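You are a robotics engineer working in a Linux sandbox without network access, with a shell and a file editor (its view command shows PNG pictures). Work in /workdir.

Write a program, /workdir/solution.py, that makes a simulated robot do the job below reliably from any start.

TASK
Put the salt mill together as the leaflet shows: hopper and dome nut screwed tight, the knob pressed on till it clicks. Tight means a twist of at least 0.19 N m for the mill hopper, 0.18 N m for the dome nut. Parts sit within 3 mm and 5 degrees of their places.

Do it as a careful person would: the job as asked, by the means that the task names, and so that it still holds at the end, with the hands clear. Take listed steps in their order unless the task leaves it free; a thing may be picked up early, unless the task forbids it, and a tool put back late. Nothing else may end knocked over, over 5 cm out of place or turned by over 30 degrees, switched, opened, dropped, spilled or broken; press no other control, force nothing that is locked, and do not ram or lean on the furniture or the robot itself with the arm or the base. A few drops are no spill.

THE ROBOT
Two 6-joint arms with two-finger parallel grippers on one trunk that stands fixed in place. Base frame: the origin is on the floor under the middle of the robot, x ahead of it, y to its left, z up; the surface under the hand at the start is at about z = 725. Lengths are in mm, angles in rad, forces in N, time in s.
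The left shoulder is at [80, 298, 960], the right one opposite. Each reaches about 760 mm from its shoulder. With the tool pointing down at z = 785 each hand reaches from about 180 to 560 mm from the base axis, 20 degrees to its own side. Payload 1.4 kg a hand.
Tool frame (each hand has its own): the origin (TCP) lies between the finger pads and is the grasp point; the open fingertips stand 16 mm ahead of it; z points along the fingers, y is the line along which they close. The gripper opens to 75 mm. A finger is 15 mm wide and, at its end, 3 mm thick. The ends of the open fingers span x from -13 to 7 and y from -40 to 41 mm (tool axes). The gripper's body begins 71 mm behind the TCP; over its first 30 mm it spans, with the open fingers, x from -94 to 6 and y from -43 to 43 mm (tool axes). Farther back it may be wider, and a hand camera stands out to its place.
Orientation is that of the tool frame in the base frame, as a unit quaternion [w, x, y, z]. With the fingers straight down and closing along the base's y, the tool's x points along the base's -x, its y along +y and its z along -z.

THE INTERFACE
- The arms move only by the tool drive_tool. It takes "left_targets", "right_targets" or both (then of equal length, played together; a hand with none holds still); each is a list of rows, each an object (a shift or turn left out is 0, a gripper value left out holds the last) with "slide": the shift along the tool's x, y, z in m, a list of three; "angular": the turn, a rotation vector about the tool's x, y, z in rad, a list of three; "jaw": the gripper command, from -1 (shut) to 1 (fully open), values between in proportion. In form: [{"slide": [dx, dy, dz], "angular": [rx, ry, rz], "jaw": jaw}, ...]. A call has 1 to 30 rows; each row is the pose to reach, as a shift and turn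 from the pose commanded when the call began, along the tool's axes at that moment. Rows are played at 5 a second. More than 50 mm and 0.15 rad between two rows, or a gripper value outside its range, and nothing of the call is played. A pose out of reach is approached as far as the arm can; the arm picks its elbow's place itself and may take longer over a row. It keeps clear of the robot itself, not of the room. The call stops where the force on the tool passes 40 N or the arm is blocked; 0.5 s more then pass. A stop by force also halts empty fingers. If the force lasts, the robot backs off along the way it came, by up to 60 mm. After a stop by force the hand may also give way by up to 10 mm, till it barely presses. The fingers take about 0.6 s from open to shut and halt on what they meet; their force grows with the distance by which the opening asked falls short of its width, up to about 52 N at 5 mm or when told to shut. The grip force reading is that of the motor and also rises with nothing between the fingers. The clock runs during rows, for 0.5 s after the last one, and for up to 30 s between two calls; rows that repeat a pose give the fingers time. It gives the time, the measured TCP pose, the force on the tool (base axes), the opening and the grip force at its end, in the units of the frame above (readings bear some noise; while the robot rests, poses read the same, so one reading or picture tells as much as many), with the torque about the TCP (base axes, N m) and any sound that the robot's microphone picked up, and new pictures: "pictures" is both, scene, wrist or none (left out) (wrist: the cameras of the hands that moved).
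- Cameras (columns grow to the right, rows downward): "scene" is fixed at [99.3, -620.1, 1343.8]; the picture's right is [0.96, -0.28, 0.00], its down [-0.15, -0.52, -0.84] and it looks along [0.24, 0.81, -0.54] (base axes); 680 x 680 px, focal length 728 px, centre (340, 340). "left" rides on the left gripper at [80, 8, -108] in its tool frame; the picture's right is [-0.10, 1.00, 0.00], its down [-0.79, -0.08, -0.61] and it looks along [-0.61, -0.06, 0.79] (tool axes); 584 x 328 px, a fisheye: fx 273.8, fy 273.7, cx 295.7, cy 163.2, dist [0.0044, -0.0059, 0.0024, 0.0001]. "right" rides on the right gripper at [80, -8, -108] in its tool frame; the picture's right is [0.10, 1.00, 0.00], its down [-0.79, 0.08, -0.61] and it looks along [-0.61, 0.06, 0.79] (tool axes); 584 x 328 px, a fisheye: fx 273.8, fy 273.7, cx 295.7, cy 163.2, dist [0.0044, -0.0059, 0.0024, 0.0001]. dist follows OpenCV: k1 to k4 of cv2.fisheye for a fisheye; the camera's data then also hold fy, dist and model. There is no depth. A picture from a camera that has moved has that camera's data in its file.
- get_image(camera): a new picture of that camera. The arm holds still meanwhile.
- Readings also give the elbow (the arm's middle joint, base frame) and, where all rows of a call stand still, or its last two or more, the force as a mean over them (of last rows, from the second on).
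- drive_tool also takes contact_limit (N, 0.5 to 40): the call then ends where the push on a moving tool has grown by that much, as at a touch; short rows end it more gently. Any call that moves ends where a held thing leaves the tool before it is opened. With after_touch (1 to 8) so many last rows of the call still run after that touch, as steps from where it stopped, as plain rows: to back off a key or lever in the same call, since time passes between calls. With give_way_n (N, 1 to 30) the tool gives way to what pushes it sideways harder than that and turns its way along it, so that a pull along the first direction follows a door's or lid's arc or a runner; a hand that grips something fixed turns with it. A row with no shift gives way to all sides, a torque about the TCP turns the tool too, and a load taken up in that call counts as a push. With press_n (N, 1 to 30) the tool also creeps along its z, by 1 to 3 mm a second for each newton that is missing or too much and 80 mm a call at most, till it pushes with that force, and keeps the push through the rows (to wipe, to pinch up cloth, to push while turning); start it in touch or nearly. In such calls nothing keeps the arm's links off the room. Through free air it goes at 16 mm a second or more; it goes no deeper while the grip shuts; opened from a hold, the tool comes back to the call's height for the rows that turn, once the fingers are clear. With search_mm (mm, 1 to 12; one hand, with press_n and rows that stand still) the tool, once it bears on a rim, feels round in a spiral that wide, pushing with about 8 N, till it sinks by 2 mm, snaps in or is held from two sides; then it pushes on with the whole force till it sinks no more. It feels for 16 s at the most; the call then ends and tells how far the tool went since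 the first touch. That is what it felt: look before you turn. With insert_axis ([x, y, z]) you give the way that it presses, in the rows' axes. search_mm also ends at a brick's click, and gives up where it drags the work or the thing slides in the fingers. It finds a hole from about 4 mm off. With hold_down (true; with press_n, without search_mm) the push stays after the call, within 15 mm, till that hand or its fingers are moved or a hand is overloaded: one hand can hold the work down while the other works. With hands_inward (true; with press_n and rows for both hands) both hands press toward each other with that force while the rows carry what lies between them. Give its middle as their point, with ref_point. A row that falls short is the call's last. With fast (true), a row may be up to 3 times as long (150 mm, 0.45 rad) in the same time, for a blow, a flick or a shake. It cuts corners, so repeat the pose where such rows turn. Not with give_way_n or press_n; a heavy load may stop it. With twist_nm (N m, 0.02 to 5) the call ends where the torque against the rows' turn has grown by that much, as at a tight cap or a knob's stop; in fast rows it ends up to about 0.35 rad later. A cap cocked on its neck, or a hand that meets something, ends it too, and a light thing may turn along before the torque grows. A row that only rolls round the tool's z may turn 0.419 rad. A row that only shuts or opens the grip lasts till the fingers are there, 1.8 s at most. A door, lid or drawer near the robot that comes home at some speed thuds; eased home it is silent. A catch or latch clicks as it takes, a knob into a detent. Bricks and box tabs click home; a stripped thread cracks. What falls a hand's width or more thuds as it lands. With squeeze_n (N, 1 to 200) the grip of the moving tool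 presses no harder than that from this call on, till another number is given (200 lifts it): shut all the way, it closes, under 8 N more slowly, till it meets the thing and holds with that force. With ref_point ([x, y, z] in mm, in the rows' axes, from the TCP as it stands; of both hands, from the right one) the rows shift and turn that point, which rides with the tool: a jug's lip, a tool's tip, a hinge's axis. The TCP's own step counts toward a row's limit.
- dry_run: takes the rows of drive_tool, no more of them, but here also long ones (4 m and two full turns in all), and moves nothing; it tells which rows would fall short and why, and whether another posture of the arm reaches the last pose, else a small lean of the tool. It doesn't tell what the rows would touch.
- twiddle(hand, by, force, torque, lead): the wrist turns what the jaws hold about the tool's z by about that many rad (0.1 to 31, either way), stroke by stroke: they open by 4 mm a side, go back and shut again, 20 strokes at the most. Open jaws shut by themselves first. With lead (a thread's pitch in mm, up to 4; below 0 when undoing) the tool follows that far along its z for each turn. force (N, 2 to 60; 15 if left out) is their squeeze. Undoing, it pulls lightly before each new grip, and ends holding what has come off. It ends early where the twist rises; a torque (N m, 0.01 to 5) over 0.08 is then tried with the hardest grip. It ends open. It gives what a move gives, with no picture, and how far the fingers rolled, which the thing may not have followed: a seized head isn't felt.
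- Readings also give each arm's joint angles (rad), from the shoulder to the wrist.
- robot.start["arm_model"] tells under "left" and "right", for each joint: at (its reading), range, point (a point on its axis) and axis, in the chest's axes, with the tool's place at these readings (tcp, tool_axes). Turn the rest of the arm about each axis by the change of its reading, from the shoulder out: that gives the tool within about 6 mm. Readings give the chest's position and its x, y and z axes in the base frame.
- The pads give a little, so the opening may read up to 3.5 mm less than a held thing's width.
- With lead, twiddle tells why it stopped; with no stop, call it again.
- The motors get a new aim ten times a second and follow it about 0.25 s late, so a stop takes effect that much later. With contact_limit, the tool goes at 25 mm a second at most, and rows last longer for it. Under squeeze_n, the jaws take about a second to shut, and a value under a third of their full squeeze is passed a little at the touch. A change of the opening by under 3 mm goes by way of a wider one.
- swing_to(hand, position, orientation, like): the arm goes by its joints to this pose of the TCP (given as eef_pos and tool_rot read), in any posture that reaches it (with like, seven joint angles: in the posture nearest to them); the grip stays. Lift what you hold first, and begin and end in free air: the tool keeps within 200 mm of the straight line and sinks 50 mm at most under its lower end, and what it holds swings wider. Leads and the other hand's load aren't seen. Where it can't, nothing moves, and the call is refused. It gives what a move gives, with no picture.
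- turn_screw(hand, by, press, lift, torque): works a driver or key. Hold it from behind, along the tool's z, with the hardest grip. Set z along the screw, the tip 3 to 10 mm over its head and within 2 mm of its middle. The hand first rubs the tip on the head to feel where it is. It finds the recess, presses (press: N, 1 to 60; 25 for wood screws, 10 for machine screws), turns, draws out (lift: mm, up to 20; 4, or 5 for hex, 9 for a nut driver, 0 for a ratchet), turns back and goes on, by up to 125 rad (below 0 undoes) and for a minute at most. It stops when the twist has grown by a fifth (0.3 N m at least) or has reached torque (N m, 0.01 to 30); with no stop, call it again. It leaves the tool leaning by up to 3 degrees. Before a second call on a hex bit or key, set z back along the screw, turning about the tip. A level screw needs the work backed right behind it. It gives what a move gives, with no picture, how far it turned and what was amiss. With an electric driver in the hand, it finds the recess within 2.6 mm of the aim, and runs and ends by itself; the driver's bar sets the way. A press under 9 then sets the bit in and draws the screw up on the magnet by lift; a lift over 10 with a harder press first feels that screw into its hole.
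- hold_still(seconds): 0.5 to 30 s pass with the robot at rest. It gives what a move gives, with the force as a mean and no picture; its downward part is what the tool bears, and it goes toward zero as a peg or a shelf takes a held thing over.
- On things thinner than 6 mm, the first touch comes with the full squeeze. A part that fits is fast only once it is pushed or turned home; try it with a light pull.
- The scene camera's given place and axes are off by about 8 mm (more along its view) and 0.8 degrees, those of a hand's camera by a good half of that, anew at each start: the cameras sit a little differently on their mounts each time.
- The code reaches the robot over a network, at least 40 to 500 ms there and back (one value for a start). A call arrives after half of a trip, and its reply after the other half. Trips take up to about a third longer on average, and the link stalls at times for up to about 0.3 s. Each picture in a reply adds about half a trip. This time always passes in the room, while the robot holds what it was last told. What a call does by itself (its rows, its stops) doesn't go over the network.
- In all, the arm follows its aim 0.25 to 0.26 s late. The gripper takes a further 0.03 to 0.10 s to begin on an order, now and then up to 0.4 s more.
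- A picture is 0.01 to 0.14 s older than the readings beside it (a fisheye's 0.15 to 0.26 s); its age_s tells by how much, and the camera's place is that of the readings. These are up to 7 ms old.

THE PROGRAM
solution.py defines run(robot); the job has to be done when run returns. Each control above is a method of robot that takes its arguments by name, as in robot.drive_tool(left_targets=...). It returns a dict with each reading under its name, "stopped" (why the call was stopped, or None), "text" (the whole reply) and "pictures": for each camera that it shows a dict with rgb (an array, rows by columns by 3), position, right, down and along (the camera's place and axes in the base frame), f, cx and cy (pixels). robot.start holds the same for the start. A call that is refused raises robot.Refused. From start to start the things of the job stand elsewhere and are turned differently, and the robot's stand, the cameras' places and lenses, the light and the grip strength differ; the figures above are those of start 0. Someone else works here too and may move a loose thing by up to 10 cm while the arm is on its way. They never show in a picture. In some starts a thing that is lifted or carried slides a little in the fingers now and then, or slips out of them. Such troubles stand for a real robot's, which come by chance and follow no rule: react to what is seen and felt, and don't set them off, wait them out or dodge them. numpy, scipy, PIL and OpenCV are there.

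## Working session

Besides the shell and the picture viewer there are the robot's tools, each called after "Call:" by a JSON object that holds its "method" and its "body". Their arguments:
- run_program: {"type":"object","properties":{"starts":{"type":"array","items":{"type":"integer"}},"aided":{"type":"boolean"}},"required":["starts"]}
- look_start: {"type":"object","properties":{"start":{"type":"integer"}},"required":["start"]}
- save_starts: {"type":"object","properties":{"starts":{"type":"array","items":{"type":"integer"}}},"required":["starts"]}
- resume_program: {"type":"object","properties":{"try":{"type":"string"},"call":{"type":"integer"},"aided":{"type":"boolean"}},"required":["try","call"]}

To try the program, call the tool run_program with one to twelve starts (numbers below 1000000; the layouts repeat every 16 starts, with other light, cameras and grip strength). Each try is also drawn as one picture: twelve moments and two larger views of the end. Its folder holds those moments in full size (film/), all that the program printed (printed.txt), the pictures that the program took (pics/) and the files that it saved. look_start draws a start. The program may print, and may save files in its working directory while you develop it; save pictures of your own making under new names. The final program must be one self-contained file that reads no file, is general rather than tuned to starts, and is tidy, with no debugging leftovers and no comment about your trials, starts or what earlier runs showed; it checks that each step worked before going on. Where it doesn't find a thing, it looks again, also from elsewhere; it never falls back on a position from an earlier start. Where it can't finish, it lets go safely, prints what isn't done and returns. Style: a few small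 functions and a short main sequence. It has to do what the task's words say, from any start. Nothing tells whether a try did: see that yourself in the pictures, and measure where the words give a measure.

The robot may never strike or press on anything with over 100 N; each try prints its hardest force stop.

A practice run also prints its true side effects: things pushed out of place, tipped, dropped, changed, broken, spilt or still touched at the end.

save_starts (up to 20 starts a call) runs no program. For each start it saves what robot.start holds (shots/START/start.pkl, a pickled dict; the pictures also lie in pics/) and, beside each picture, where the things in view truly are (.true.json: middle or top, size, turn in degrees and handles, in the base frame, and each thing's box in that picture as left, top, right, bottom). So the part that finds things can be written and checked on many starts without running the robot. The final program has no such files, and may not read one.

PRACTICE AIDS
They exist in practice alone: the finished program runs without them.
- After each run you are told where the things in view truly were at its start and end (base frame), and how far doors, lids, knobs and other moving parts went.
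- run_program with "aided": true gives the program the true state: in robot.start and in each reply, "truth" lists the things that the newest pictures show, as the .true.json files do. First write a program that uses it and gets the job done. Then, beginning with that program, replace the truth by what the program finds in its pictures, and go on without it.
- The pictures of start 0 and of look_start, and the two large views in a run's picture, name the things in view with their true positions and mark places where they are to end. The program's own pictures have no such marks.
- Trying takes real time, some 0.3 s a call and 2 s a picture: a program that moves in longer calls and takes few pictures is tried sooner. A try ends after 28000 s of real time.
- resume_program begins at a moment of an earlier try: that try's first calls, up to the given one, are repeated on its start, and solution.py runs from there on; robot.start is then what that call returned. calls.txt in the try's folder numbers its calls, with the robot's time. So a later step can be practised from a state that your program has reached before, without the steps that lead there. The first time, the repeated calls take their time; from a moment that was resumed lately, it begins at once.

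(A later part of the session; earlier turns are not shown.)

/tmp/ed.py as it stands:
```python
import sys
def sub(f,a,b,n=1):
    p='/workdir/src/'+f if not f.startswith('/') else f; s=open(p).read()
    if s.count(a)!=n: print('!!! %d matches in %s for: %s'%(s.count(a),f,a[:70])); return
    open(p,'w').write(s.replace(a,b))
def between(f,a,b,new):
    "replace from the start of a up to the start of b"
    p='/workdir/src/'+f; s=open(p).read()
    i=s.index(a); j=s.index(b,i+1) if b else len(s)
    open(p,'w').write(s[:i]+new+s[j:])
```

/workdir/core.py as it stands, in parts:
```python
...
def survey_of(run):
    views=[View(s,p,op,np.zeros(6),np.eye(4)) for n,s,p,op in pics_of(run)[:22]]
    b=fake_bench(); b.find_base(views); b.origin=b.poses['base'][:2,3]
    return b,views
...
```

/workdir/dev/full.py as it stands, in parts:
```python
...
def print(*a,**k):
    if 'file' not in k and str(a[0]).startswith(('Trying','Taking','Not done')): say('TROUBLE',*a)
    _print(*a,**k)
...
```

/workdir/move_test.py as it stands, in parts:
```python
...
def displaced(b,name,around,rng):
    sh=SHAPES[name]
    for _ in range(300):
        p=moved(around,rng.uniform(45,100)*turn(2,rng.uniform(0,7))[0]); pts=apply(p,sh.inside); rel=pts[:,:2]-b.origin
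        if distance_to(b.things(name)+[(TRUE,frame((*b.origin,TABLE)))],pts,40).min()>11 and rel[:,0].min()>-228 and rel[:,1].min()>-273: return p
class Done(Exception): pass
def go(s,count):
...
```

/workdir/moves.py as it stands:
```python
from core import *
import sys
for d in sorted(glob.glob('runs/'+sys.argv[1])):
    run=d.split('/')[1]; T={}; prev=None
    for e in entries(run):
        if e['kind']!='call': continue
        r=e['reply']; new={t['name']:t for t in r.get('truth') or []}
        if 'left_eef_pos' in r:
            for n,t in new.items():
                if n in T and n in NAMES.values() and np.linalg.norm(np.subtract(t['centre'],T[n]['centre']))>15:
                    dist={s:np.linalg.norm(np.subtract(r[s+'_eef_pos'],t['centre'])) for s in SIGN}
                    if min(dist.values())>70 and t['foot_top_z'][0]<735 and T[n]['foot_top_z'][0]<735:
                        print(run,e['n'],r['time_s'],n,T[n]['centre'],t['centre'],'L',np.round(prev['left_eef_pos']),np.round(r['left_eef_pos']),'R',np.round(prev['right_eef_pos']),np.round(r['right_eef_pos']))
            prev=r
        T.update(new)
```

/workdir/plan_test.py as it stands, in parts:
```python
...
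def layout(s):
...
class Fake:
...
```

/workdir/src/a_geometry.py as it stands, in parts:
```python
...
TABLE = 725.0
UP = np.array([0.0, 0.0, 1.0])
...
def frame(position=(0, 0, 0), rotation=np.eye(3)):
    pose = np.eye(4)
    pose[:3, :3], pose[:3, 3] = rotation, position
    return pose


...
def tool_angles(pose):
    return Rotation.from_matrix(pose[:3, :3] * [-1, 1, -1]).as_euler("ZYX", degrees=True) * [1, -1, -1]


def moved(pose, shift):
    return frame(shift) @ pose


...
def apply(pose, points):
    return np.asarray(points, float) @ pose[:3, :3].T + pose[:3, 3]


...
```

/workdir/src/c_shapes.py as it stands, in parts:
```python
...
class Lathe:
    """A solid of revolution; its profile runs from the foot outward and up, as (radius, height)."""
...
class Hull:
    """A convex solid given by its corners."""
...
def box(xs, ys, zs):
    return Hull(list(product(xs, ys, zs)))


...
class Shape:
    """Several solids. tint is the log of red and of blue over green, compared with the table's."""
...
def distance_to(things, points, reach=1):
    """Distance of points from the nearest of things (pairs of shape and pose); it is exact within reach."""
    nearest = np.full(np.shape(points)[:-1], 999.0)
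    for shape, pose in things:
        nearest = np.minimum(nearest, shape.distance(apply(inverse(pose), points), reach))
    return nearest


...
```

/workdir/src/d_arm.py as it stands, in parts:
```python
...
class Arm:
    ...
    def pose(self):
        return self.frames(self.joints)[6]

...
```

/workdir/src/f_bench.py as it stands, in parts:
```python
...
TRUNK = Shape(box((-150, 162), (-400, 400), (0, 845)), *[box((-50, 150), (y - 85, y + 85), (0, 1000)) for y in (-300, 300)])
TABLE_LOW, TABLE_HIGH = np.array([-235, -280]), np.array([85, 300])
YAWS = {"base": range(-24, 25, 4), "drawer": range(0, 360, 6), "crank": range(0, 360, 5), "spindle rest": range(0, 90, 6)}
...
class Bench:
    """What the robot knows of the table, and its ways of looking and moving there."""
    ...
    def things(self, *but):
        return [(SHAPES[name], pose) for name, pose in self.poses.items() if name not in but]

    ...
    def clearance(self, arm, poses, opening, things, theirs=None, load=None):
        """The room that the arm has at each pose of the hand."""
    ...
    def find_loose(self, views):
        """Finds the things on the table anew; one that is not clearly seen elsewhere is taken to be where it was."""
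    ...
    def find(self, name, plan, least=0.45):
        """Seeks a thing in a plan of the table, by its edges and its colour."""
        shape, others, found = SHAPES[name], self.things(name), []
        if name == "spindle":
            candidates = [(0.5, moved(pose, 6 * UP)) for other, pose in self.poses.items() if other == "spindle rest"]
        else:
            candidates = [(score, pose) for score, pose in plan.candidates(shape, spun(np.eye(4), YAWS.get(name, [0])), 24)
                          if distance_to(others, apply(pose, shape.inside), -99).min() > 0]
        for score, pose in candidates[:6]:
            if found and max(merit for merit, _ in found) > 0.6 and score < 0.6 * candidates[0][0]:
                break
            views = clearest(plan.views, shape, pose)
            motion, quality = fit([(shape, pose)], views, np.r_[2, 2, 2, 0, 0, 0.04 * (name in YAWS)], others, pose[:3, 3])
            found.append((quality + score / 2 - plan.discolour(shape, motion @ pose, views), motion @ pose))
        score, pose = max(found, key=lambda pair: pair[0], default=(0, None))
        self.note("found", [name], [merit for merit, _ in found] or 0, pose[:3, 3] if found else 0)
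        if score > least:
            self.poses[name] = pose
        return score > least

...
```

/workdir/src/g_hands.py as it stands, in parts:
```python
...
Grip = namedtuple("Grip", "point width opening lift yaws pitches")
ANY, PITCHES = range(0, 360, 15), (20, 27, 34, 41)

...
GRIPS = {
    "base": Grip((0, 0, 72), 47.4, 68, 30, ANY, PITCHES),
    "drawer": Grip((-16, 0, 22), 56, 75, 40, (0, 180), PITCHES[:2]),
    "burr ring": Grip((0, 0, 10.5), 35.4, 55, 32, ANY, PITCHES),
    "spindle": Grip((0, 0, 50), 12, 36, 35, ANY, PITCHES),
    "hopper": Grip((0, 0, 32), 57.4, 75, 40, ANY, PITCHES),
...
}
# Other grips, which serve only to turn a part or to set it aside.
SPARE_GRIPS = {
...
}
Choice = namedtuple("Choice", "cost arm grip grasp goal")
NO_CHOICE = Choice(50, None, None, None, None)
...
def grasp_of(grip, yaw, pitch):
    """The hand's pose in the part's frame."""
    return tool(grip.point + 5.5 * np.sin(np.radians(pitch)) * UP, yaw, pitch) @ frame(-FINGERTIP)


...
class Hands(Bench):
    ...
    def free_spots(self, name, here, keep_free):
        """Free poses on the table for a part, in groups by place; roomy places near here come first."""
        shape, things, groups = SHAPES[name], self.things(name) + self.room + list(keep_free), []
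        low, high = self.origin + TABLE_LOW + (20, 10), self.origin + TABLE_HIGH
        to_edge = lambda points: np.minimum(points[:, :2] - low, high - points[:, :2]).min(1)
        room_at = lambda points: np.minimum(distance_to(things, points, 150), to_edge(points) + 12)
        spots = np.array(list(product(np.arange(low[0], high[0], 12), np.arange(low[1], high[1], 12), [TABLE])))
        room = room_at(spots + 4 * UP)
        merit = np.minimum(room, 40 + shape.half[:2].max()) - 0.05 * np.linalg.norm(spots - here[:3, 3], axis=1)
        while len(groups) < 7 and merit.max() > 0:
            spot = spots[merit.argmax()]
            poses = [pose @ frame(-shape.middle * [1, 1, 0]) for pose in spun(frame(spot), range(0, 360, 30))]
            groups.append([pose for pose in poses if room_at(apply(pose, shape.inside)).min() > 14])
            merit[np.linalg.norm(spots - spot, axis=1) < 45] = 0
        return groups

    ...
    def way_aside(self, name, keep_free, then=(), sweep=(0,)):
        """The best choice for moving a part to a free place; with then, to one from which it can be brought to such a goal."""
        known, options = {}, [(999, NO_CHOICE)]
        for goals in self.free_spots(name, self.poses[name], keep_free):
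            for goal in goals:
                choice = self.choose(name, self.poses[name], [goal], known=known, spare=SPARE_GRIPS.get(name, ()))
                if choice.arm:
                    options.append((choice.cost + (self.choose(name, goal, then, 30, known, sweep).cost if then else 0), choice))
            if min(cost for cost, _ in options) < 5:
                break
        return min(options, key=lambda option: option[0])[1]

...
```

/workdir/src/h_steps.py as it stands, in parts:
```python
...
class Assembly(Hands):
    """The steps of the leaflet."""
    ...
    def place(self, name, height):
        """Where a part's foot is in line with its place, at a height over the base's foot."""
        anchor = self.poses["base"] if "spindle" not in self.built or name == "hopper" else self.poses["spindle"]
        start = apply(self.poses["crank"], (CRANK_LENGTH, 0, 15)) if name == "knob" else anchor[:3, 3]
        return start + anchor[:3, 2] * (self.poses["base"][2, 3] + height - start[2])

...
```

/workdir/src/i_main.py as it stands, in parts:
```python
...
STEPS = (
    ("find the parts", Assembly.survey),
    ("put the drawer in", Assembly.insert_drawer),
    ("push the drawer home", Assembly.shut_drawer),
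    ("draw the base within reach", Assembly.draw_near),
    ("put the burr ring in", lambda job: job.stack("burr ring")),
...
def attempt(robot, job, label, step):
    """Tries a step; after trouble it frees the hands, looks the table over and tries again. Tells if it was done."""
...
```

```bash
cd /workdir; ls runs/028_start94 | head -30; ls runs/028_start94/film; ./py moves.py '02[4-8]_*' | cut -c1-150 | head -40
```

```text
calls.txt
ck_137.key
ck_137.pkl
ck_164.key
ck_164.pkl
ck_201.key
ck_201.pkl
ck_51.key
ck_51.pkl
ck_89.key
ck_89.pkl
ck_98.key
ck_98.pkl
film
film.png
log00.pkl
log01.pkl
pics
printed.txt
solution.py
trace.txt
00_0s.png
01_30s.png
02_58s.png
03_99s.png
04_135s.png
05_171s.png
06_216s.png
07_268s.png
08_335s.png
09_435s.png
10_544s.png
11_668s.png
024_start53 53 153.8 mill drawer [346.0, 32.0, 746.0] [323.0, 97.0, 746.0] L [ 296.  357. 1020.] [347.  29. 808.] R [ 311. -353. 1026.] [ 311. -353. 1
024_start53 91 243.1 mill drawer [367.0, 249.0, 49.0] [371.0, 205.0, 32.0] L [ 304.  357. 1023.] [ 304.  357. 1023.] R [239.  96. 912.] [240.  95. 912
027_start80 66 154.5 mill hopper [303.0, 149.0, 752.0] [282.0, 65.0, 752.0] L [306. -61. 785.] [283. 272. 806.] R [ 314. -356. 1023.] [ 314. -356. 102
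027_start80 134 288.6 mill hopper [262.0, 56.0, 754.0] [265.0, 78.0, 754.0] L [321.  51. 772.] [282. 236. 777.] R [ 315. -357. 1024.] [ 315. -357. 102
027_start86 160 302.5 salt mill base [600.0, 5.0, 766.0] [482.0, 14.0, 766.0] L [ 309.  354. 1020.] [ 309.  354. 1021.] R [594.  14. 835.] [471.  28. 
027_start87 388 709.2 dome nut [296.0, 231.0, 735.0] [288.0, 166.0, 735.0] L [377. 128. 933.] [292. 238. 773.] R [ 302. -347. 1027.] [ 302. -347. 1027
027_start89 103 209.9 hopper lid [441.0, -5.0, 737.0] [506.0, -18.0, 737.0] L [430.   6. 803.] [438.   6. 786.] R [ 309. -344. 1016.] [ 309. -344. 101
027_start90 67 147.5 mill drawer [351.0, 122.0, 746.0] [314.0, 200.0, 746.0] L [ 296.  356. 1020.] [ 296.  356. 1020.] R [ 309. -350. 1028.] [350. 120
027_start91 66 153.2 mill drawer [352.0, 90.0, 746.0] [270.0, 92.0, 746.0] L [345. 184. 792.] [342.  93. 801.] R [ 301. -351. 1022.] [ 301. -351. 1022
028_start102 165 309.9 salt mill base [600.0, 5.0, 766.0] [481.0, 14.0, 766.0] L [ 307.  355. 1026.] [ 306.  355. 1026.] R [592.  13. 835.] [469.  27.
028_start103 70 159.1 mill drawer [353.0, 148.0, 746.0] [346.0, 71.0, 746.0] L [ 288.  356. 1019.] [343. 156. 800.] R [ 303. -347. 1024.] [ 303. -347.
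028_start94 204 393.9 mill hopper [432.0, 307.0, 752.0] [500.0, 324.0, 752.0] L [ 352.  301. 1008.] [437. 299. 818.] R [ 298. -359. 1018.] [ 298. -359
028_start97 52 126.5 crank knob [424.0, -43.0, 742.0] [375.0, -47.0, 742.0] L [ 290.  351. 1019.] [ 290.  351. 1019.] R [ 438. -229.  899.] [422. -46.
028_start98 137 257.7 burr ring [579.0, 133.0, 735.0] [484.0, 128.0, 735.0] L [454.   5. 870.] [575. 134. 788.] R [ 299. -355. 1026.] [ 299. -355. 102
```

View /workdir/start0/pics/000_scene.png

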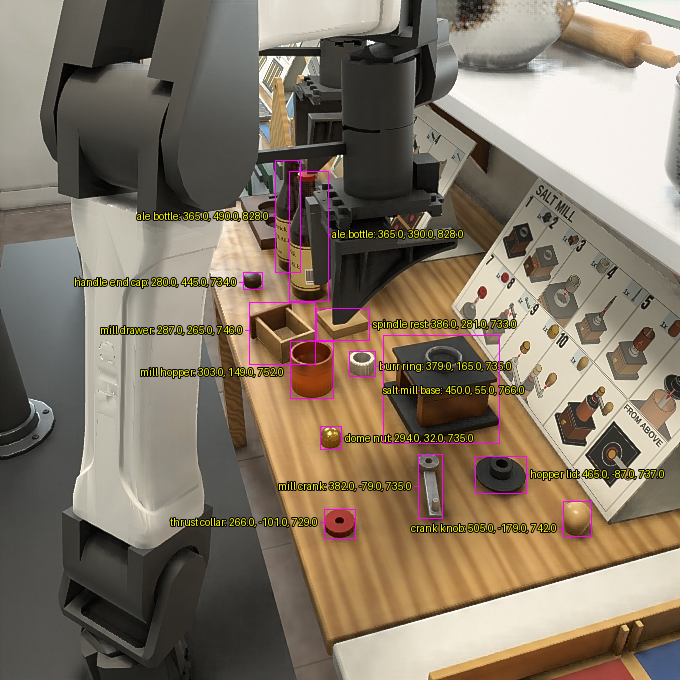

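```bash
cd /workdir; cat > e1.py <<'E'
from ed import *
between('src/f_bench.py','SURROUNDINGS = Shape(','TRUNK = ','''BOTTLE = [(0, 0), (33, 0), (33, 125), (18, 165), (18, 208), (0, 208)]
SURROUNDINGS = Shape(Hull([(x, y, z) for x, z in ((86, 0), (170, 212), (280, 0)) for y in (-265, 245)]),
                     box((105, 600), (-310, 900), (278, 700)), box((75, 280), (303, 900), (0, 208)),
                     *[Lathe(BOTTLE, frame((x, y, 0))) for x, y in product((-85, 20), (335, 435))],
                     box((-188, -152), (372, 408), (0, 22)), box((-190, 280), (490, 900), (0, 60)),
                     box((-260, 400), (-800, -288), (-50, 16)), box((-200, 400), (-800, -335), (0, 62)))
''')
E
cat ed.py
```

```text
def path(f): return f if f.startswith('/') else '/workdir/src/'+f+('' if f.endswith('.py') else '.py')
def sub(f,a,b,n=1):
    s=open(path(f)).read()
    if s.count(a)!=n: print('!!! %d matches in %s for: %s'%(s.count(a),f,a[:70])); return
    open(path(f),'w').write(s.replace(a,b))
def between(f,a,b,new):
    "replace from the start of a up to the start of b"
    s=open(path(f)).read()
    i=s.index(a); j=s.index(b,i+1) if b else len(s)
    open(path(f),'w').write(s[:i]+new+s[j:])
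```

```bash
cd /workdir; cat > e1.py <<'E'
from ed import *
between('f_bench','SURROUNDINGS = Shape(','TRUNK = ','''BOTTLE = [(0, 0), (33, 0), (33, 125), (18, 165), (18, 208), (0, 208)]
SURROUNDINGS = Shape(Hull([(x, y, z) for x, z in ((86, 0), (170, 212), (280, 0)) for y in (-265, 245)]),
                     box((105, 600), (-310, 900), (278, 700)), box((75, 280), (303, 900), (0, 208)),
                     *[Lathe(BOTTLE, frame((x, y, 0))) for x, y in product((-85, 20), (335, 435))],
                     box((-188, -152), (372, 408), (0, 22)), box((-190, 280), (490, 900), (0, 60)),
                     box((-260, 400), (-800, -288), (-50, 16)), box((-200, 400), (-800, -335), (0, 62)))
''')
sub('f_bench','TABLE_LOW, TABLE_HIGH = np.array([-235, -280]), np.array([85, 300])','TABLE_LOW, TABLE_HIGH = np.array([-235, -280]), np.array([85, 400])')
sub('g_hands','low, high = self.origin + TABLE_LOW + (20, 10), self.origin + TABLE_HIGH','low, high = self.origin + TABLE_LOW + (20, 10), self.origin + TABLE_HIGH - (0, 100)')
sub('f_bench','''                          if distance_to(others, apply(pose, shape.inside), -99).min() > 0]
''','''                          if distance_to(others, apply(pose, shape.inside), -99).min() > 0
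                          and distance_to(self.room, apply(pose, shape.inside)).min() > -3]
''')
sub('f_bench','< 0.38:','< 0.35:')
between('g_hands','# Other grips, which','Choice = ','''# Other grips, which serve only to turn a part or to get it out of a tight place.
SPARE_GRIPS = {name: [grip._replace(opening=grip.width + 12, pitches=ALL_PITCHES)] for name, grip in GRIPS.items()}
SPARE_GRIPS["drawer"] += [Grip((36.5, 0, 22), 5, 26, 35, (90, 270), ALL_PITCHES), Grip((-42, 0, 32), 6, 26, 30, (90, 270), ALL_PITCHES)]
SPARE_GRIPS["crank"] += [Grip((45, 0, 0.5), 12, 30, 35, (0, 180), ALL_PITCHES)]
''')
sub('g_hands','ANY, PITCHES = range(0, 360, 15), (20, 27, 34, 41)','ANY, PITCHES, ALL_PITCHES = range(0, 360, 15), (20, 27, 34, 41), (-12, 0, 10, 20, 30, 40, 50)')
sub('g_hands','SPARE_GRIPS.get(name, ())','SPARE_GRIPS[name]')
E
./py e1.py; sed -n 1,166p src/a_geometry.py
```

```text
from collections import namedtuple
from itertools import combinations, product

import cv2
import numpy as np
from scipy.sparse import coo_matrix
from scipy.sparse.csgraph import connected_components
from scipy.spatial import ConvexHull
from scipy.spatial.distance import cdist
from scipy.spatial.transform import Rotation

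TABLE = 725.0
UP = np.array([0.0, 0.0, 1.0])
SIGN = {"left": -1, "right": 1}


# ---------------------------------------------------------------- geometry

def rot(vector):
    return Rotation.from_rotvec(vector).as_matrix()


def rotvec(matrix):
    return Rotation.from_matrix(matrix).as_rotvec()


def turn(axis, angle):
    """Rotation about the x, y or z axis (0, 1 or 2)."""
    matrix, (i, j) = np.eye(3), ((1, 2), (2, 0), (0, 1))[axis]
    matrix[i, i] = matrix[j, j] = np.cos(angle)
    matrix[j, i], matrix[i, j] = np.sin(angle), -np.sin(angle)
    return matrix


def frame(position=(0, 0, 0), rotation=np.eye(3)):
    pose = np.eye(4)
    pose[:3, :3], pose[:3, 3] = rotation, position
    return pose


def upright(position, yaw=0.0):
    return frame(position, turn(2, yaw))


def tool(position, yaw=0.0, pitch=0.0, roll=0.0):
    """Tool pose: fingers down, leaning forward by pitch and heading along yaw (degrees)."""
    yaw, pitch, roll = np.radians([yaw, pitch, roll])
    return frame(position, turn(2, yaw) @ turn(1, np.pi - pitch) @ turn(0, roll))


def tool_angles(pose):
    return Rotation.from_matrix(pose[:3, :3] * [-1, 1, -1]).as_euler("ZYX", degrees=True) * [1, -1, -1]


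def moved(pose, shift):
    return frame(shift) @ pose


def spun(pose, yaws):
    return [pose @ upright((0, 0, 0), yaw) for yaw in np.radians(yaws)]


def tipped(pose, pivot, rotation):
    return frame(pivot, rot(rotation)) @ frame(-pivot) @ pose


def apply(pose, points):
    return np.asarray(points, float) @ pose[:3, :3].T + pose[:3, 3]


def inverse(pose):
    return frame(-pose[:3, :3].T @ pose[:3, 3], pose[:3, :3].T)


def heading(pose):
    return np.arctan2(pose[1, 0], pose[0, 0])


def wrap(angle, period=2 * np.pi):
    return (angle + period / 2) % period - period / 2


def unit(vectors):
    return vectors / np.maximum(np.linalg.norm(vectors, axis=-1, keepdims=True), 1e-9)


def skew(vectors):
    return np.cross(np.eye(3), vectors[..., None, :])


# ---------------------------------------------------------------- the arm's kinematics

LINKS = np.array([(0, 0, 0), (20, 0, 0), (0, 0, 264), (-60, 0, 245), (0, 0, 73.9), (0, 0, 0), (44, 0, 166.4)])
AXES = (2, 1, 1, 1, 0, 2)
LOWEST = np.array([-1.6, -1.45, 0.54, -1.47, 0.12, -1.98])
HIGHEST = np.array([1.9, 1.95, 2.9, 1.47, 3.02, 1.98])
MASSES = ((1.5, (0, 0, 130)), (1.0, (-55, 0, 125)), (0.5, (-50, 0, 55)), (0.4, (0, 0, 0)), (0.65, (5, 0, 75)))


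def shoulder(side):
    return np.array([60.0, -300.0 * SIGN[side], 960.0])


def senses(side):
    return np.array([SIGN[side], 1, 1, 1, SIGN[side], SIGN[side]])


def chain(side, q):
    """Frames of the six links and of the tool."""
    angles = senses(side) * (q - [0, 0, 0, 0, np.pi / 2, 0])
    frames = [frame(shoulder(side))]
    for link, axis, angle in zip(LINKS, AXES, angles):
        frames.append(frames[-1] @ frame(link, turn(axis, angle)))
    return np.array(frames[1:] + [frames[-1] @ frame(LINKS[6])])


def jacobian(side, frames, point):
    axes = frames[range(6), :3, AXES] * senses(side)[:, None]
    return np.vstack([np.cross(axes, point - frames[:6, :3, 3]).T, axes.T])


def gravity_torque(side, frames):
    torque = np.zeros(6)
    for link, (mass, centre) in enumerate(MASSES, 1):
        torque[:link + 1] -= 0.00981 * mass * jacobian(side, frames, apply(frames[link], centre))[2, :link + 1]
    return torque


def joints_for(side, pose, straightest=0.25):
    """Joint angles for a tool pose; one beyond the straightest elbow's reach is drawn back level."""
    wrist = apply(pose, -LINKS[6]) - shoulder(side)
    azimuth = np.arctan2(wrist[1], wrist[0])
    local = turn(2, -azimuth) @ pose[:3, :3]
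    swing, lean = -np.arcsin(np.clip(local[1, 2], -1, 1)), np.arctan2(local[0, 2], local[2, 2]) % (2 * np.pi)
    roll = heading(turn(0, -swing) @ turn(1, -lean) @ local)
    out = np.hypot(*wrist[:2]) - LINKS[1, 0] - LINKS[4, 2] * np.sin(lean)
    high = wrist[2] - LINKS[4, 2] * np.cos(lean)
    upper, fore = np.linalg.norm(LINKS[2:4], axis=1)
    crook = np.arctan2(-LINKS[3, 0], LINKS[3, 2])
    out = min(out, np.sqrt(max(upper ** 2 + fore ** 2 + 2 * upper * fore * np.cos(straightest - crook) - high ** 2, 0)))
    bend = np.arccos(np.clip((out ** 2 + high ** 2 - upper ** 2 - fore ** 2) / (2 * upper * fore), -1, 1))
    lift = np.arctan2(out, high) - np.arctan2(fore * np.sin(bend), upper + fore * np.cos(bend))
    elbow = bend + crook
    return senses(side) * [azimuth, lift, elbow, lean - lift - elbow, swing, roll] + [0, 0, 0, 0, np.pi / 2, 0]


def joints_read(side, reply):
    """The motors' angles, from the coarse reading of the joints and the finer one of the tool."""
    q = np.radians(np.round(np.degrees(np.delete(reply[f"{side}_joint angles"], 2)), 1))
    frames, weights = chain(side, q), np.array([0.005] * 3 + [0.85] * 3)
    rotation = Rotation.from_quat(np.roll(reply[f"{side}_tool_rot"], -1)).as_matrix()
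    miss = np.r_[reply[f"{side}_eef_pos"] - frames[6, :3, 3], rotvec(rotation @ frames[6, :3, :3].T)] * weights
    slopes = jacobian(side, frames, frames[6, :3, 3]) * weights[:, None]
    return q + np.linalg.solve(slopes.T @ slopes + np.eye(6), slopes.T @ miss)


def allowed(side, q):
    """The nearest command that the joints allow."""
    if q[2] < LOWEST[2] - 0.04:
        q = joints_for(side, chain(side, q)[6], LOWEST[2] - 0.04)
    return np.clip(q, LOWEST - 0.04, HIGHEST + 0.04)


def slack(q):
    """How far the joints are from their limits (rad)."""
    return min(np.min(q - LOWEST), np.min(HIGHEST - q))
```

```bash
cd /workdir; cat src/d_arm.py
```

```text
# ---------------------------------------------------------------- moving a soft arm

STIFFNESS = np.array([80.0, 80, 80, 40, 10, 10])
FRICTION = np.array([0.004, 0.022, 0.013, 0.013, 0.0105, 0.0115])
SCATTER = np.array([0.002, 0.005, 0.005, 0.005, 0.003, 0.003])
BACKLASH = np.array([0.0027, 0.001, 0.0, 0.0005, 0.0023, 0.0015])
FINGERTIP = np.array([1.5, 0, 16])


class Trouble(Exception):
    """A step did not go as planned; it may be tried again."""


def between(start, end, step):
    """Poses on the straight way from start to end."""
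    a, b = tool_angles(start), tool_angles(end)
    count = int(max(np.linalg.norm(end[:3, 3] - start[:3, 3]) / step, np.linalg.norm(b - a) / 5)) + 1
    return [tool(row[:3], *row[3:]) for row in np.linspace(np.r_[start[:3, 3], a], np.r_[end[:3, 3], b], count + 1)[1:]]


class Arm:
    """One arm. Poses are true ones; q are the motors' readings and aim is their command."""

    def __init__(self, robot, side):
        self.robot, self.side = robot, side
        self.stand, self.errors, self.play, self.lag = np.eye(4), USUAL_ERRORS, np.zeros(6), np.zeros(6)
        self.q, self.sag, self.friction = np.zeros(6), np.zeros(6), FRICTION
        self.held, self.hold, self.grip, self.middle = None, None, None, 0.8
        self.other, self.heard, self.aim_known = None, "", False
        self.read(robot.start)
        self.relax()

    def read(self, reply):
        q = joints_read(self.side, reply)
        self.lag = np.clip(self.lag - (q - self.q), -BACKLASH, BACKLASH)
        self.play = self.play * np.exp(-4 * np.abs(q - self.q).max())
        self.q, self.opening = q, reply[f"{self.side}_grip_width"]
        self.heard += str(reply.get("heard", ""))

    def relax(self):
        """Commands the pose in which the arm stands, which ends any push and makes the command known; else it is done later."""
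        self.aim = allowed(self.side, self.q)
        pose = chain(self.side, self.aim)[6]
        quaternion = np.roll(Rotation.from_matrix(pose[:3, :3]).as_quat(), 1)
        try:
            self.read(self.robot.swing_to(hand=self.side, position=pose[:3, 3].tolist(), orientation=quaternion.tolist()))
            self.aim_known = True
        except self.robot.Refused:
            self.aim_known = False

    @property
    def joints(self):
        return true_joints(self.side, self.q + self.lag, self.errors) + self.play

    @property
    def pose(self):
        return self.frames(self.joints)[6]

    @property
    def part(self):
        return self.pose @ self.grip

    def squared(self):
        """The held part's pose in the hand, set square and midway between the pads."""
        point, axis = apply(self.grip, self.hold.point), self.grip[:3, 2]
        return frame((point[0], self.middle, point[2]), rot(np.cross(axis, axis * [1, 0, 1]))) @ frame(-point) @ self.grip

    def frames(self, joints):
        return self.stand @ chain(self.side, joints)

    def joints_at(self, pose):
        return joints_for(self.side, inverse(self.stand) @ pose)

    def readings_at(self, pose):
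        joints = self.joints_at(pose)
        q = joints - (self.joints - self.q)
        return q + joints - self.play - true_joints(self.side, q + self.lag, self.errors)

    def lead(self, q, force, torque=(0, 0, 0)):
        """By how much the command must lead the joints for the hand to exert a force (N) and torque (N m)."""
        frames = self.frames(q + self.joints - self.q)
        return jacobian(self.side, frames, frames[6, :3, 3]).T @ np.r_[np.array(force) / 1000, torque] / STIFFNESS

    def drive(self, aims, opening=None, **options):
        """Plays joint commands as rows."""
        jaw = {} if opening is None else {"jaw": float(np.clip(opening / 37.5 - 1, -1, 1))}
        while len(aims):
            aims, back = self.smoothed(aims), inverse(chain(self.side, self.aim)[6])
            steps = [back @ chain(self.side, aim)[6] for aim in aims[:30]]
            rows = [{"slide": (step[:3, 3] / 1000).tolist(), "angular": rotvec(step[:3, :3]).tolist(), **jaw} for step in steps]
            reply = self.robot.drive_tool(**{f"{self.side}_targets": rows}, **options)
            self.aim, aims = aims[len(rows) - 1], aims[30:]
            self.read(reply)
            self.other.read(reply)
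            if reply["stopped"] or "out of reach" in reply["text"] or not self.aim_known:
                self.relax()
            if reply["stopped"]:
                self.other.aim = self.other.q
                raise Trouble(reply["stopped"])

    def aims_for(self, poses):
        """Commands that lead each joint through poses by its friction."""
        aims, expected = [self.aim], self.q
        for q in map(self.readings_at, poses):
            way = np.sign(q - expected) * (np.abs(q - expected) > 0.002)
            kept = expected + self.sag + np.clip(aims[-1] - expected - self.sag, -self.friction, self.friction)
            aims.append(np.where(way, q + self.sag + way * (self.friction + BACKLASH) + np.abs(way) * self.lag, kept))
            expected = np.where(way, q, expected)
        return aims[1:]

    def smoothed(self, aims):
        """Puts in commands between those that are too far apart for a row."""
        rows, rest = [self.aim], [allowed(self.side, aim) for aim in aims]
        while rest:
            step = inverse(chain(self.side, rows[-1])[6]) @ chain(self.side, rest[0])[6]
            if np.linalg.norm(step[:3, 3]) > 48 or np.linalg.norm(rotvec(step[:3, :3])) > 0.145:
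                rest.insert(0, (rows[-1] + rest[0]) / 2)
            else:
                rows.append(rest.pop(0))
        return rows[1:]

    def follow(self, poses, opening=None, force=(0, 0, 0), rest=1, **options):
        """Moves through poses, with a push if one is given; the fingers go to the opening first."""
        aims = [aim + self.lead(aim, force) for aim in self.aims_for(poses)]
        self.drive([self.aim] * (opening is not None) + aims + aims[-1:] * rest, opening, **options)

    def go(self, pose, step=25, **how):
        self.follow(between(self.pose, pose, step), **how)

    def rise(self, height, step=10):
        self.go(moved(self.pose, height * UP), step)

    def jaws(self, opening, **options):
        self.drive([self.aim] * 2, opening, **options)

    def nudge(self, change, brace=0):
        """Turns some joints a little; the others rest in the middle of their friction."""
        way = np.sign(change)
        self.drive([self.q + self.sag + brace + change + way * (self.friction + BACKLASH) + np.abs(way) * self.lag] * 2)

    def dip(self, depth):
        """Lowers the hand by the shoulder alone, which keeps it in line better than all joints together."""
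        self.nudge(np.eye(6)[1] * depth / np.hypot(*(self.pose[:3, 3] - shoulder(self.side))[:2]), -0.003 * np.eye(6)[2])

    def settle(self, goal, point, tolerance=0.5, height=1.5, gap=0, tries=12):
        """Brings a point of the hand to where the goal has it, or to a dip of gap above that, by the fewest joints."""
        for _ in range(tries):
            frames = self.frames(self.joints)
            slopes = jacobian(self.side, frames, apply(frames[6], point))
            miss = np.r_[apply(goal, point) - apply(frames[6], point), rotvec(goal[:3, :3] @ frames[6, :3, :3].T)]
            weights = np.diag(1 / np.r_[tolerance, tolerance, height, 0.022, 0.022, 0.035])
            weights[:2, 2] = -bool(gap) * slopes[:2, 1] / slopes[2, 1] / tolerance
            slopes, miss = weights @ slopes, weights @ (miss + gap * slopes[:, 1] / slopes[2, 1])
            if np.hypot(*miss[:2]) < 1 and np.abs(miss).max() < 1:
                return
            changes = [np.linalg.pinv(slopes * used) @ miss * used for used in np.array(list(product((0, 1), repeat=6)))[1:]]
            cost = lambda change: ((miss - slopes @ change) ** 2).sum() + 0.1 * ((slopes * SCATTER * (change != 0)) ** 2).sum()
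            change, before = min(changes, key=cost), self.q
            self.nudge(change)
            self.learn_friction(before, np.sign(change))

    def learn_friction(self, before, way):
        """After a free move from the joint angles before, notes how much lead each joint has needed."""
        surplus = way * (self.aim - self.q - self.sag) - np.abs(way) * self.friction
        surplus = np.where(way * (self.q - before) > 0.002, surplus, np.maximum(surplus, 0.005) * np.abs(way)).clip(-0.012, 0.012)
        self.sag = np.clip(self.sag + 0.18 * way * surplus, -0.8 * FRICTION, 0.8 * FRICTION)
        self.friction = np.clip(self.friction + 0.18 * surplus, 0.6 * FRICTION, 1.5 * FRICTION)

    def twist(self):
        """The clockwise torque (N m) that the wrist's springs put on what the fingertips hold."""
        frames = self.frames(self.joints)
        share = np.linalg.solve(jacobian(self.side, frames, apply(frames[6], FINGERTIP)), -np.eye(6)[5])
        return (share * STIFFNESS * (self.aim - self.q - np.sign(share) * FRICTION))[4:].sum()

    def picture(self):
        return View(self.side, self.robot.get_image(camera=self.side)["pictures"][self.side], self.opening, self.lag, self.stand)
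```

```bash
cd /workdir; sed -i 's/5.5 \* np.sin(np.radians(pitch)) \* UP/5.5 * np.sin(np.radians(abs(pitch))) * UP/' src/g_hands.py; sed -i "s/^class Done(Exception): pass/class Done(Exception): pass\nG['TRIES']=2/" move_test.py; (timeout 560 ./py move_test.py "range(0,8)" 4 > m0.txt 2>&1 &) ; timeout 560 ./py move_test.py "range(8,16)" 4 > m1.txt 2>&1; sleep 5; cut -c1-220 m0.txt m1.txt
```

```text
0 1 lid FAIL o [450.  55.] rel [ 58. -69.] 0 ASIDE ASIDE {'the lid is out of reach'} 11s
layout 0 bad 1 of 40
layout 1 bad 0 of 40
layout 2 bad 0 of 40
layout 3 bad 0 of 40
4 3 knob FAIL o [500. 155.] rel [ -37. -244.] 0 ASIDE ASIDE {'the knob is out of reach'} 7s
layout 4 bad 1 of 40
5 3 crank FAIL o [500.   5.] rel [  21. -187.] 90 cran:r7 cran:r8 {'there is no free way'} 1s
layout 5 bad 1 of 40
layout 6 bad 0 of 40
layout 7 bad 0 of 40
8 3 burr ring FAIL o [500.   5.] rel [59. 85.] 0 ASIDE ASIDE {'the burr ring is out of reach'} 11s
layout 8 bad 1 of 40
9 0 collar FAIL o [500. 105.] rel [  33. -106.] 0 ASIDE cran:l1 ASIDE {'the collar is out of reach'} 8s
9 1 collar FAIL o [500. 105.] rel [  42. -105.] 0 ASIDE ASIDE {'the collar is out of reach'} 9s
9 2 collar FAIL o [500. 105.] rel [  68. -118.] 0 ASIDE ASIDE {'the collar is out of reach'} 9s
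layout 9 bad 3 of 40
10 1 collar FAIL o [500. 105.] rel [  54. -115.] 0 ASIDE ASIDE {'the collar is out of reach'} 10s
10 2 collar FAIL o [500. 105.] rel [ 67. -72.] 0 ASIDE ASIDE {'the collar is out of reach'} 10s
layout 10 bad 2 of 40
11 0 burr ring FAIL o [450. -45.] rel [53. 67.] 0 ASIDE ASIDE {'the burr ring is out of reach'} 11s
11 1 burr ring FAIL o [450. -45.] rel [52. 57.] 0 ASIDE ASIDE {'the burr ring is out of reach'} 11s
11 3 burr ring FAIL o [450. -45.] rel [68. 59.] 0 ASIDE ASIDE {'the burr ring is out of reach'} 9s
layout 11 bad 3 of 40
layout 12 bad 0 of 40
layout 13 bad 0 of 40
layout 14 bad 0 of 40
15 3 burr ring FAIL o [450.   5.] rel [57. 41.] 0 ASIDE ASIDE {'the burr ring is out of reach'} 10s
layout 15 bad 1 of 40
```

```bash
cd /workdir; cat > t.py <<'E'
from move_test import *
import traceback
s,k,j=5,10,3
robot=Fake(); b=Assembly(robot); b.poses=layout(s); first=dict(b.poses); b.origin=b.poses['base'][:2,3].copy(); b.room.append((SURROUNDINGS,frame((*b.origin,TABLE))))
for label,step in STEPS[1:k]: attempt(robot,b,label,step)
rng=np.random.default_rng([s,k,j]); b.poses['crank']=displaced(b,'crank',first['crank'],rng)
_w=Bench.way_to
def w(self,arm,goal,op):
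    r=_w(self,arm,goal,op)
    if not r:
        print(arm.side,arm.held,arm.pose[:3,3],tool_angles(arm.pose),goal[:3,3],tool_angles(goal))
        print(self.clearance(arm,[moved(arm.pose,z*UP) for z in range(0,220,20)],op,self.things()).round())
        print(self.clearance(arm,[moved(goal,z*UP) for z in range(0,220,20)],op,self.things()).round())
    return r
Bench.way_to=w
try: STEPS[k][1](b)
except Exception: traceback.print_exc(limit=-4)
print(b.poses['base'][:3,3])
E
./py t.py 2>&1 | tail -20
```

```text
Traceback (most recent call last):
  File "/workdir/plan_test.py", line 42, in pick
    return _pick(self,name,c)
  File "src", line 1212, in pick
  File "src", line 1200, in approach
  File "src", line 951, in travel
sol.Trouble: there is no free way
right None [455.98372592   9.29792268 918.17624309] [45.13458699 19.13379167 -0.12698841] [ 519.7646707  -187.42787102  778.63403789] [78. 27. -0.]
[ 19.  26.  40.  36.  48.  59.  69.  80.  90. 100. 110.]
[  4. -16. -22. -22. -22. -22. -22. -22. -22. -22. -22.]
[458.95052644  13.2851415  725.        ]
```

```bash
cd /workdir; (./py plan_test.py "range(0,8)" > p0.txt 2>&1 &) ; ./py plan_test.py "range(8,16)" > p1.txt 2>&1; sleep 8; cut -c1-200 p0.txt p1.txt; cat surv.py
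```

```text
0  ASIDE dome:l0 draw:l2 ASIDE cran:r1 ASIDE dome:l0 base:r0 burr:l0 spin:l0 hopp:l0 arc140 lid:r0 coll:l0 cran:l3 dome:l0 arc140 knob:r2 | 267 calls 697s cpu 20
1  ASIDE knob:r0 ASIDE draw:l2 draw:r1 ASIDE burr:l2 ASIDE lid:r0 base:r0 burr:l0 spin:l0 hopp:l1 arc140 lid:r0 coll:r1 ASIDE cran:r1 cran:r2 dome:l0 arc140 knob:r0 | 289 calls 747s cpu 22
2  ASIDE hopp:l0 draw:l1 ASIDE coll:r0 base:l2 burr:l0 spin:l0 hopp:l1 arc140 lid:r1 coll:r0 cran:r1 dome:l0 arc140 knob:r0 | 251 calls 644s cpu 17
3  draw:l4 base:l0 burr:l0 spin:l0 hopp:l0 arc140 lid:l0 coll:r1 cran:r1 dome:l0 arc140 knob:r0 | 228 calls 585s cpu 14
4  ASIDE lid:r0 ASIDE coll:l1 draw:l1 ASIDE cran:l2 ASIDE knob:l0 ASIDE lid:r0 base:l0 burr:l1 spin:l0 hopp:l2 arc140 lid:l0 coll:l0 cran:l0 dome:l0 arc140 knob:r1 | 281 calls 730s cpu 21
5  ASIDE draw:l1 draw:r1 ASIDE knob:r0 base:l0 burr:l1 spin:l0 hopp:l1 arc140 lid:r0 coll:r1 cran:r1 dome:l0 arc140 knob:r0 | 253 calls 659s cpu 18
6  ASIDE hopp:r0 ASIDE cran:l0 ASIDE draw:l2 draw:r1 ASIDE burr:l4 base:l2 burr:l0 spin:l0 hopp:r0 arc140 lid:r0 coll:r0 cran:l0 dome:r0 arc140 knob:r1 | 276 calls 718s cpu 19
7  ASIDE cran:r0 draw:l1 base:l0 burr:l0 spin:l0 hopp:l1 arc140 lid:l1 coll:l0 cran:r1 dome:l0 arc140 knob:r0 | 240 calls 626s cpu 16
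8  ASIDE knob:l0 draw:l1 ASIDE burr:l3 base:l0 burr:l0 spin:l0 hopp:l1 arc140 lid:l0 coll:r0 cran:r1 dome:r1 arc140 knob:r1 | 250 calls 639s cpu 18
9  ASIDE draw:r1 draw:l1 ASIDE lid:l0 ASIDE dome:l0 base:l0 burr:l1 spin:l0 hopp:l0 arc140 lid:l0 coll:r8 cran:l1 dome:l0 arc140 knob:r0 | 265 calls 696s cpu 19
10  ASIDE draw:l1 draw:r1 ASIDE lid:l0 ASIDE coll:r0 base:l0 burr:l0 spin:l1 hopp:l1 arc140 lid:l0 coll:r0 cran:r3 dome:l0 arc140 knob:r0 | 263 calls 685s cpu 19
11  ASIDE knob:r0 draw:l1 ASIDE burr:l2 base:l0 burr:r0 spin:l0 hopp:l0 arc140 lid:r0 coll:r2 cran:r1 dome:l0 arc140 knob:r0 | 260 calls 685s cpu 18
12  ASIDE hopp:r0 ASIDE knob:l0 draw:l1 base:l0 burr:l3 spin:l0 hopp:r0 arc140 lid:r0 coll:r0 cran:r2 dome:r3 arc140 knob:l1 | 255 calls 658s cpu 17
13  ASIDE lid:r0 ASIDE draw:r2 draw:r2 ASIDE cran:l7 base:r0 burr:l1 spin:l0 hopp:l2 arc140 lid:r0 coll:r0 cran:l0 dome:l0 arc140 knob:l1 | 269 calls 711s cpu 20
14  ASIDE knob:l0 draw:l1 base:l0 burr:l1 spin:l0 hopp:l1 arc140 lid:r1 coll:r0 cran:r1 dome:l0 arc140 knob:l0 | 240 calls 626s cpu 16
15  ASIDE cran:r2 ASIDE draw:r2 draw:l1 base:r0 burr:l5 spin:l0 hopp:l0 arc140 lid:r0 coll:r0 ASIDE cran:r4 cran:r1 dome:l0 arc140 knob:r0 | 273 calls 717s cpu 19
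from core import *
for d in sys.argv[1:]:
    run=d.split('/')[-1]
    b,views=survey_of(run); b.mishaps=0
    Q={}; _fit=fit
    b.find_loose(views); b.level(views)
    T=true_poses(pickle.load(open(sorted(glob.glob(d+'/ck_*.pkl'),key=lambda f:int(f.split('_')[-1][:-4]))[0],'rb'))['truth'])
    names=[n for n in T if n in b.poses and n!='spindle']
    A=np.array([b.poses[n][:2,3] for n in names])@[1,1j]; B=np.array([T[n][:2,3] for n in names])@[1,1j]
    r=np.exp(1j*np.angle(((B-B.mean())*np.conj(A-A.mean())).sum())); e=np.abs((A-A.mean())*r-(B-B.mean()))
    print(run,'missing',[n for n in SHAPES if n not in b.poses],' '.join('%s %.1f/%.1f'%(n[:3],x,b.poses[n][2,3]-725) for n,x in zip(names,e)),flush=True)
```

```bash
cd /workdir; cat > e1.py <<'E'
from ed import *
between('g_hands','# Other grips, which','Choice = ','''# Other grips, which serve only to turn a part or to get it out of a tight place.
SPARE_GRIPS = {
    **{name: [grip._replace(opening=grip.width + 12, pitches=(*STEEP, 40, 50))] for name, grip in GRIPS.items()},
    "drawer": [GRIPS["drawer"]._replace(pitches=STEEP), Grip((36.5, 0, 22), 5, 26, 35, (90, 270), STEEP),
               Grip((-42, 0, 32), 6, 26, 30, (90, 270), STEEP)],
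    "crank": [GRIPS["crank"]._replace(opening=37, pitches=STEEP), Grip((45, 0, 0.5), 12, 30, 35, (0, 180), STEEP)],
}
''')
sub('g_hands','ANY, PITCHES, ALL_PITCHES = range(0, 360, 15), (20, 27, 34, 41), (-12, 0, 10, 20, 30, 40, 50)','ANY, PITCHES, STEEP = range(0, 360, 15), (20, 27, 34, 41), (-12, 0, 10, 20, 27)')
E
./py e1.py; (timeout 500 ./py move_test.py "range(0,8)" 4 > m0.txt 2>&1 &) ; timeout 500 ./py move_test.py "range(8,16)" 4 > m1.txt 2>&1; sleep 5; cut -c1-220 m0.txt m1.txt | grep -v ^layout
```

```text
0 3 drawer FAIL o [450.  55.] rel [-165.  292.] -74 ASIDE dome:l0 ASIDE ASIDE {'the drawer is out of reach'} 6s
0 1 lid FAIL o [450.  55.] rel [ 58. -69.] 0 ASIDE ASIDE {'the lid is out of reach'} 10s
4 3 knob FAIL o [500. 155.] rel [ -37. -244.] 0 ASIDE ASIDE {'the knob is out of reach'} 7s
5 3 crank FAIL o [500.   5.] rel [  21. -187.] 90 cran:r7 cran:r9 {'there is no free way'} 1s
6 0 crank FAIL o [600.   5.] rel [-102.   88.] -23 ASIDE ASIDE {'the crank is out of reach'} 4s
8 3 burr ring FAIL o [500.   5.] rel [59. 85.] 0 ASIDE ASIDE {'the burr ring is out of reach'} 10s
9 0 collar FAIL o [500. 105.] rel [  33. -106.] 0 ASIDE cran:l1 ASIDE {'the collar is out of reach'} 9s
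9 1 collar FAIL o [500. 105.] rel [  42. -105.] 0 ASIDE ASIDE {'the collar is out of reach'} 10s
9 2 collar FAIL o [500. 105.] rel [  68. -118.] 0 ASIDE ASIDE {'the collar is out of reach'} 9s
10 1 collar FAIL o [500. 105.] rel [  54. -115.] 0 ASIDE ASIDE {'the collar is out of reach'} 10s
10 2 collar FAIL o [500. 105.] rel [ 67. -72.] 0 ASIDE ASIDE {'the collar is out of reach'} 10s
11 0 burr ring FAIL o [450. -45.] rel [53. 67.] 0 ASIDE ASIDE {'the burr ring is out of reach'} 11s
11 1 burr ring FAIL o [450. -45.] rel [52. 57.] 0 ASIDE ASIDE {'the burr ring is out of reach'} 11s
11 3 burr ring FAIL o [450. -45.] rel [68. 59.] 0 ASIDE ASIDE {'the burr ring is out of reach'} 10s
```

```bash
cd /workdir; (./py surv.py runs/028_start9[2-7] > s0.txt 2>&1 &); ./py surv.py runs/028_start9[89] runs/028_start10? > s1.txt 2>&1; sleep 15; cut -c1-200 s0.txt s1.txt | grep missing
```

```text
028_start92 missing [] bas 27.3/-0.2 dra 41.5/3.4 bur 25.0/0.4 spi 33.2/1.5 hop 43.0/1.4 lid 45.3/-0.2 col 42.8/-0.9 cra 35.7/0.2 dom 24.7/-2.1 kno 293.5/-3.5
028_start93 missing [] bas 43.6/-0.7 dra 58.7/2.9 bur 39.6/-0.3 spi 47.9/1.1 hop 54.2/2.6 lid 55.7/1.0 col 63.6/-0.1 cra 47.2/-1.1 dom 63.3/-1.7 kno 461.4/-3.7
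028_start94 missing [] bas 34.6/-0.3 dra 43.5/3.3 bur 32.3/0.4 spi 34.4/1.0 hop 44.5/3.4 lid 43.5/-0.7 col 36.4/-2.4 cra 49.8/-0.1 dom 49.7/-0.0 kno 355.1/-4.7
028_start95 missing [] bas 0.2/0.0 dra 0.4/0.2 bur 1.1/0.0 spi 1.2/-0.5 hop 1.1/0.1 lid 0.8/0.3 col 0.6/-0.0 cra 2.0/0.2 dom 0.7/-1.5 kno 0.8/1.2
028_start96 missing [] bas 0.1/-0.2 dra 0.7/0.4 bur 0.4/0.4 spi 0.5/-0.8 hop 0.6/0.9 lid 0.3/-0.0 col 0.8/-0.1 cra 1.8/-0.0 dom 0.3/-0.9 kno 0.3/0.3
028_start97 missing [] bas 0.4/0.4 dra 0.2/-0.9 bur 0.1/0.2 spi 0.3/-0.2 hop 0.6/-0.2 lid 1.0/0.8 col 0.4/-0.3 cra 1.1/0.0 dom 0.6/-0.5 kno 0.2/0.7
028_start98 missing [] bas 29.7/-0.6 dra 69.7/2.3 bur 43.4/1.1 spi 63.0/2.1 hop 87.0/1.7 lid 50.7/-2.4 col 80.9/-0.3 cra 83.7/-0.8 dom 74.5/0.4 kno 451.7/-3.6
028_start99 missing [] bas 39.3/0.3 dra 66.9/2.3 bur 44.5/0.9 spi 65.7/2.0 hop 81.1/2.9 lid 75.0/0.5 col 61.5/-3.0 cra 84.6/-0.7 dom 83.1/0.5 kno 503.4/-5.7
028_start100 missing [] bas 0.4/0.1 dra 1.4/0.1 bur 1.0/0.2 spi 0.2/-0.8 hop 0.8/0.2 lid 0.6/0.8 col 0.3/-0.1 cra 2.6/0.1 dom 0.6/-1.1 kno 0.8/0.5
028_start101 missing [] bas 0.2/0.3 dra 0.4/0.5 bur 1.1/-0.9 spi 0.6/-0.4 hop 1.6/0.2 lid 1.0/0.4 col 1.8/-0.2 cra 0.8/0.4 dom 0.8/-1.6 kno 0.6/1.3
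028_start102 missing [] bas 40.8/-0.3 dra 90.3/3.4 bur 35.6/-0.4 spi 65.2/1.2 hop 81.6/0.6 lid 62.7/-0.7 col 108.9/-1.4 cra 88.4/3.6 dom 89.6/-1.9 kno 553.0/-4.1
028_start103 missing [] bas 30.9/-1.1 dra 68.3/1.2 bur 33.9/-0.0 spi 62.7/1.7 hop 83.4/2.8 lid 81.4/-2.3 col 100.0/-0.5 cra 79.8/1.6 dom 97.5/1.0 kno 513.2/-4.3
```

```bash
cd /workdir; grep -n -A14 'def survey_of' core.py; cat > t.py <<'E'
from core import *
for run in ('028_start92','028_start102'):
    b,views=survey_of(run); b.mishaps=0; print(len(b.room))
    b.note=lambda *a: print(a[1],np.round(a[2],2),np.round(a[3][:2]-b.origin)) if a[0]=='found' else None
    b.find_loose(views)
E
./py t.py
```

```text
89:def survey_of(run):
90-    views=[View(s,p,op,np.zeros(6),np.eye(4)) for n,s,p,op in pics_of(run)[:22]]
91-    b=fake_bench(); b.find_base(views); b.origin=b.poses['base'][:2,3]
92-    return b,views
93-def load_ck(run,n):
94-    d=pickle.load(open(f'/workdir/runs/{run}/ck_{n}.pkl','rb')); b=fake_bench(); b.__dict__.update(d['bench']); b.sight=Sight.__new__(Sight); b.sight.__dict__.update(d['sight'])
95-    b.room=[(TRUNK,np.eye(4)),(SURROUNDINGS,frame((*b.origin,TABLE)))]
96-    for s,x in d['arms'].items(): b.arms[s].__dict__.update(x); b.arms[s].hold=x.get('hold') and Grip(*x['hold'])
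97-    return b
98-def qof(r,side): return joints_read(side,r)
99-def joint_log(run,aim0=None):
100-    "per call: n, side, aims (rows), q before, q after"
101-    aim=dict(aim0 or {}); q={}; out=[]
102-    for e in entries(run):
103-        if e['kind']!='call' or 'left_eef_pos' not in e['reply']: continue
1
['hopper'] [1.] [-178.  -61.]
['drawer'] [0.89] [-112.  197.]
['lid'] [1.05] [-157. -230.]
['burr ring'] [1.14] [ 64. 120.]
['collar'] [1.16] [-152. -147.]
['crank'] [0.83 0.44 0.42 0.32 0.31 0.36] [ -81. -181.]
['spindle rest'] [0.99] [ -7. 197.]
['spindle'] [0.87] [ -7. 196.]
['dome nut'] [0.53 0.57 0.3  0.19 0.96 0.36] [  56. -137.]
['knob'] [0.84 0.8  0.37 0.37] [-164.  391.]
1
['hopper'] [1.03] [-131.  -76.]
['drawer'] [0.84] [-130.  162.]
['lid'] [1.08] [ -33. -125.]
['burr ring'] [1.08] [58. 94.]
['collar'] [1.13] [-182. -192.]
['crank'] [0.78 0.45] [-163.   57.]
['spindle rest'] [0.99] [ 22. 194.]
['spindle'] [0.86] [ 22. 194.]
['dome nut'] [0.9  0.55 0.31] [ -88. -207.]
['knob'] [0.84 0.81 0.34] [-162.  394.]
```

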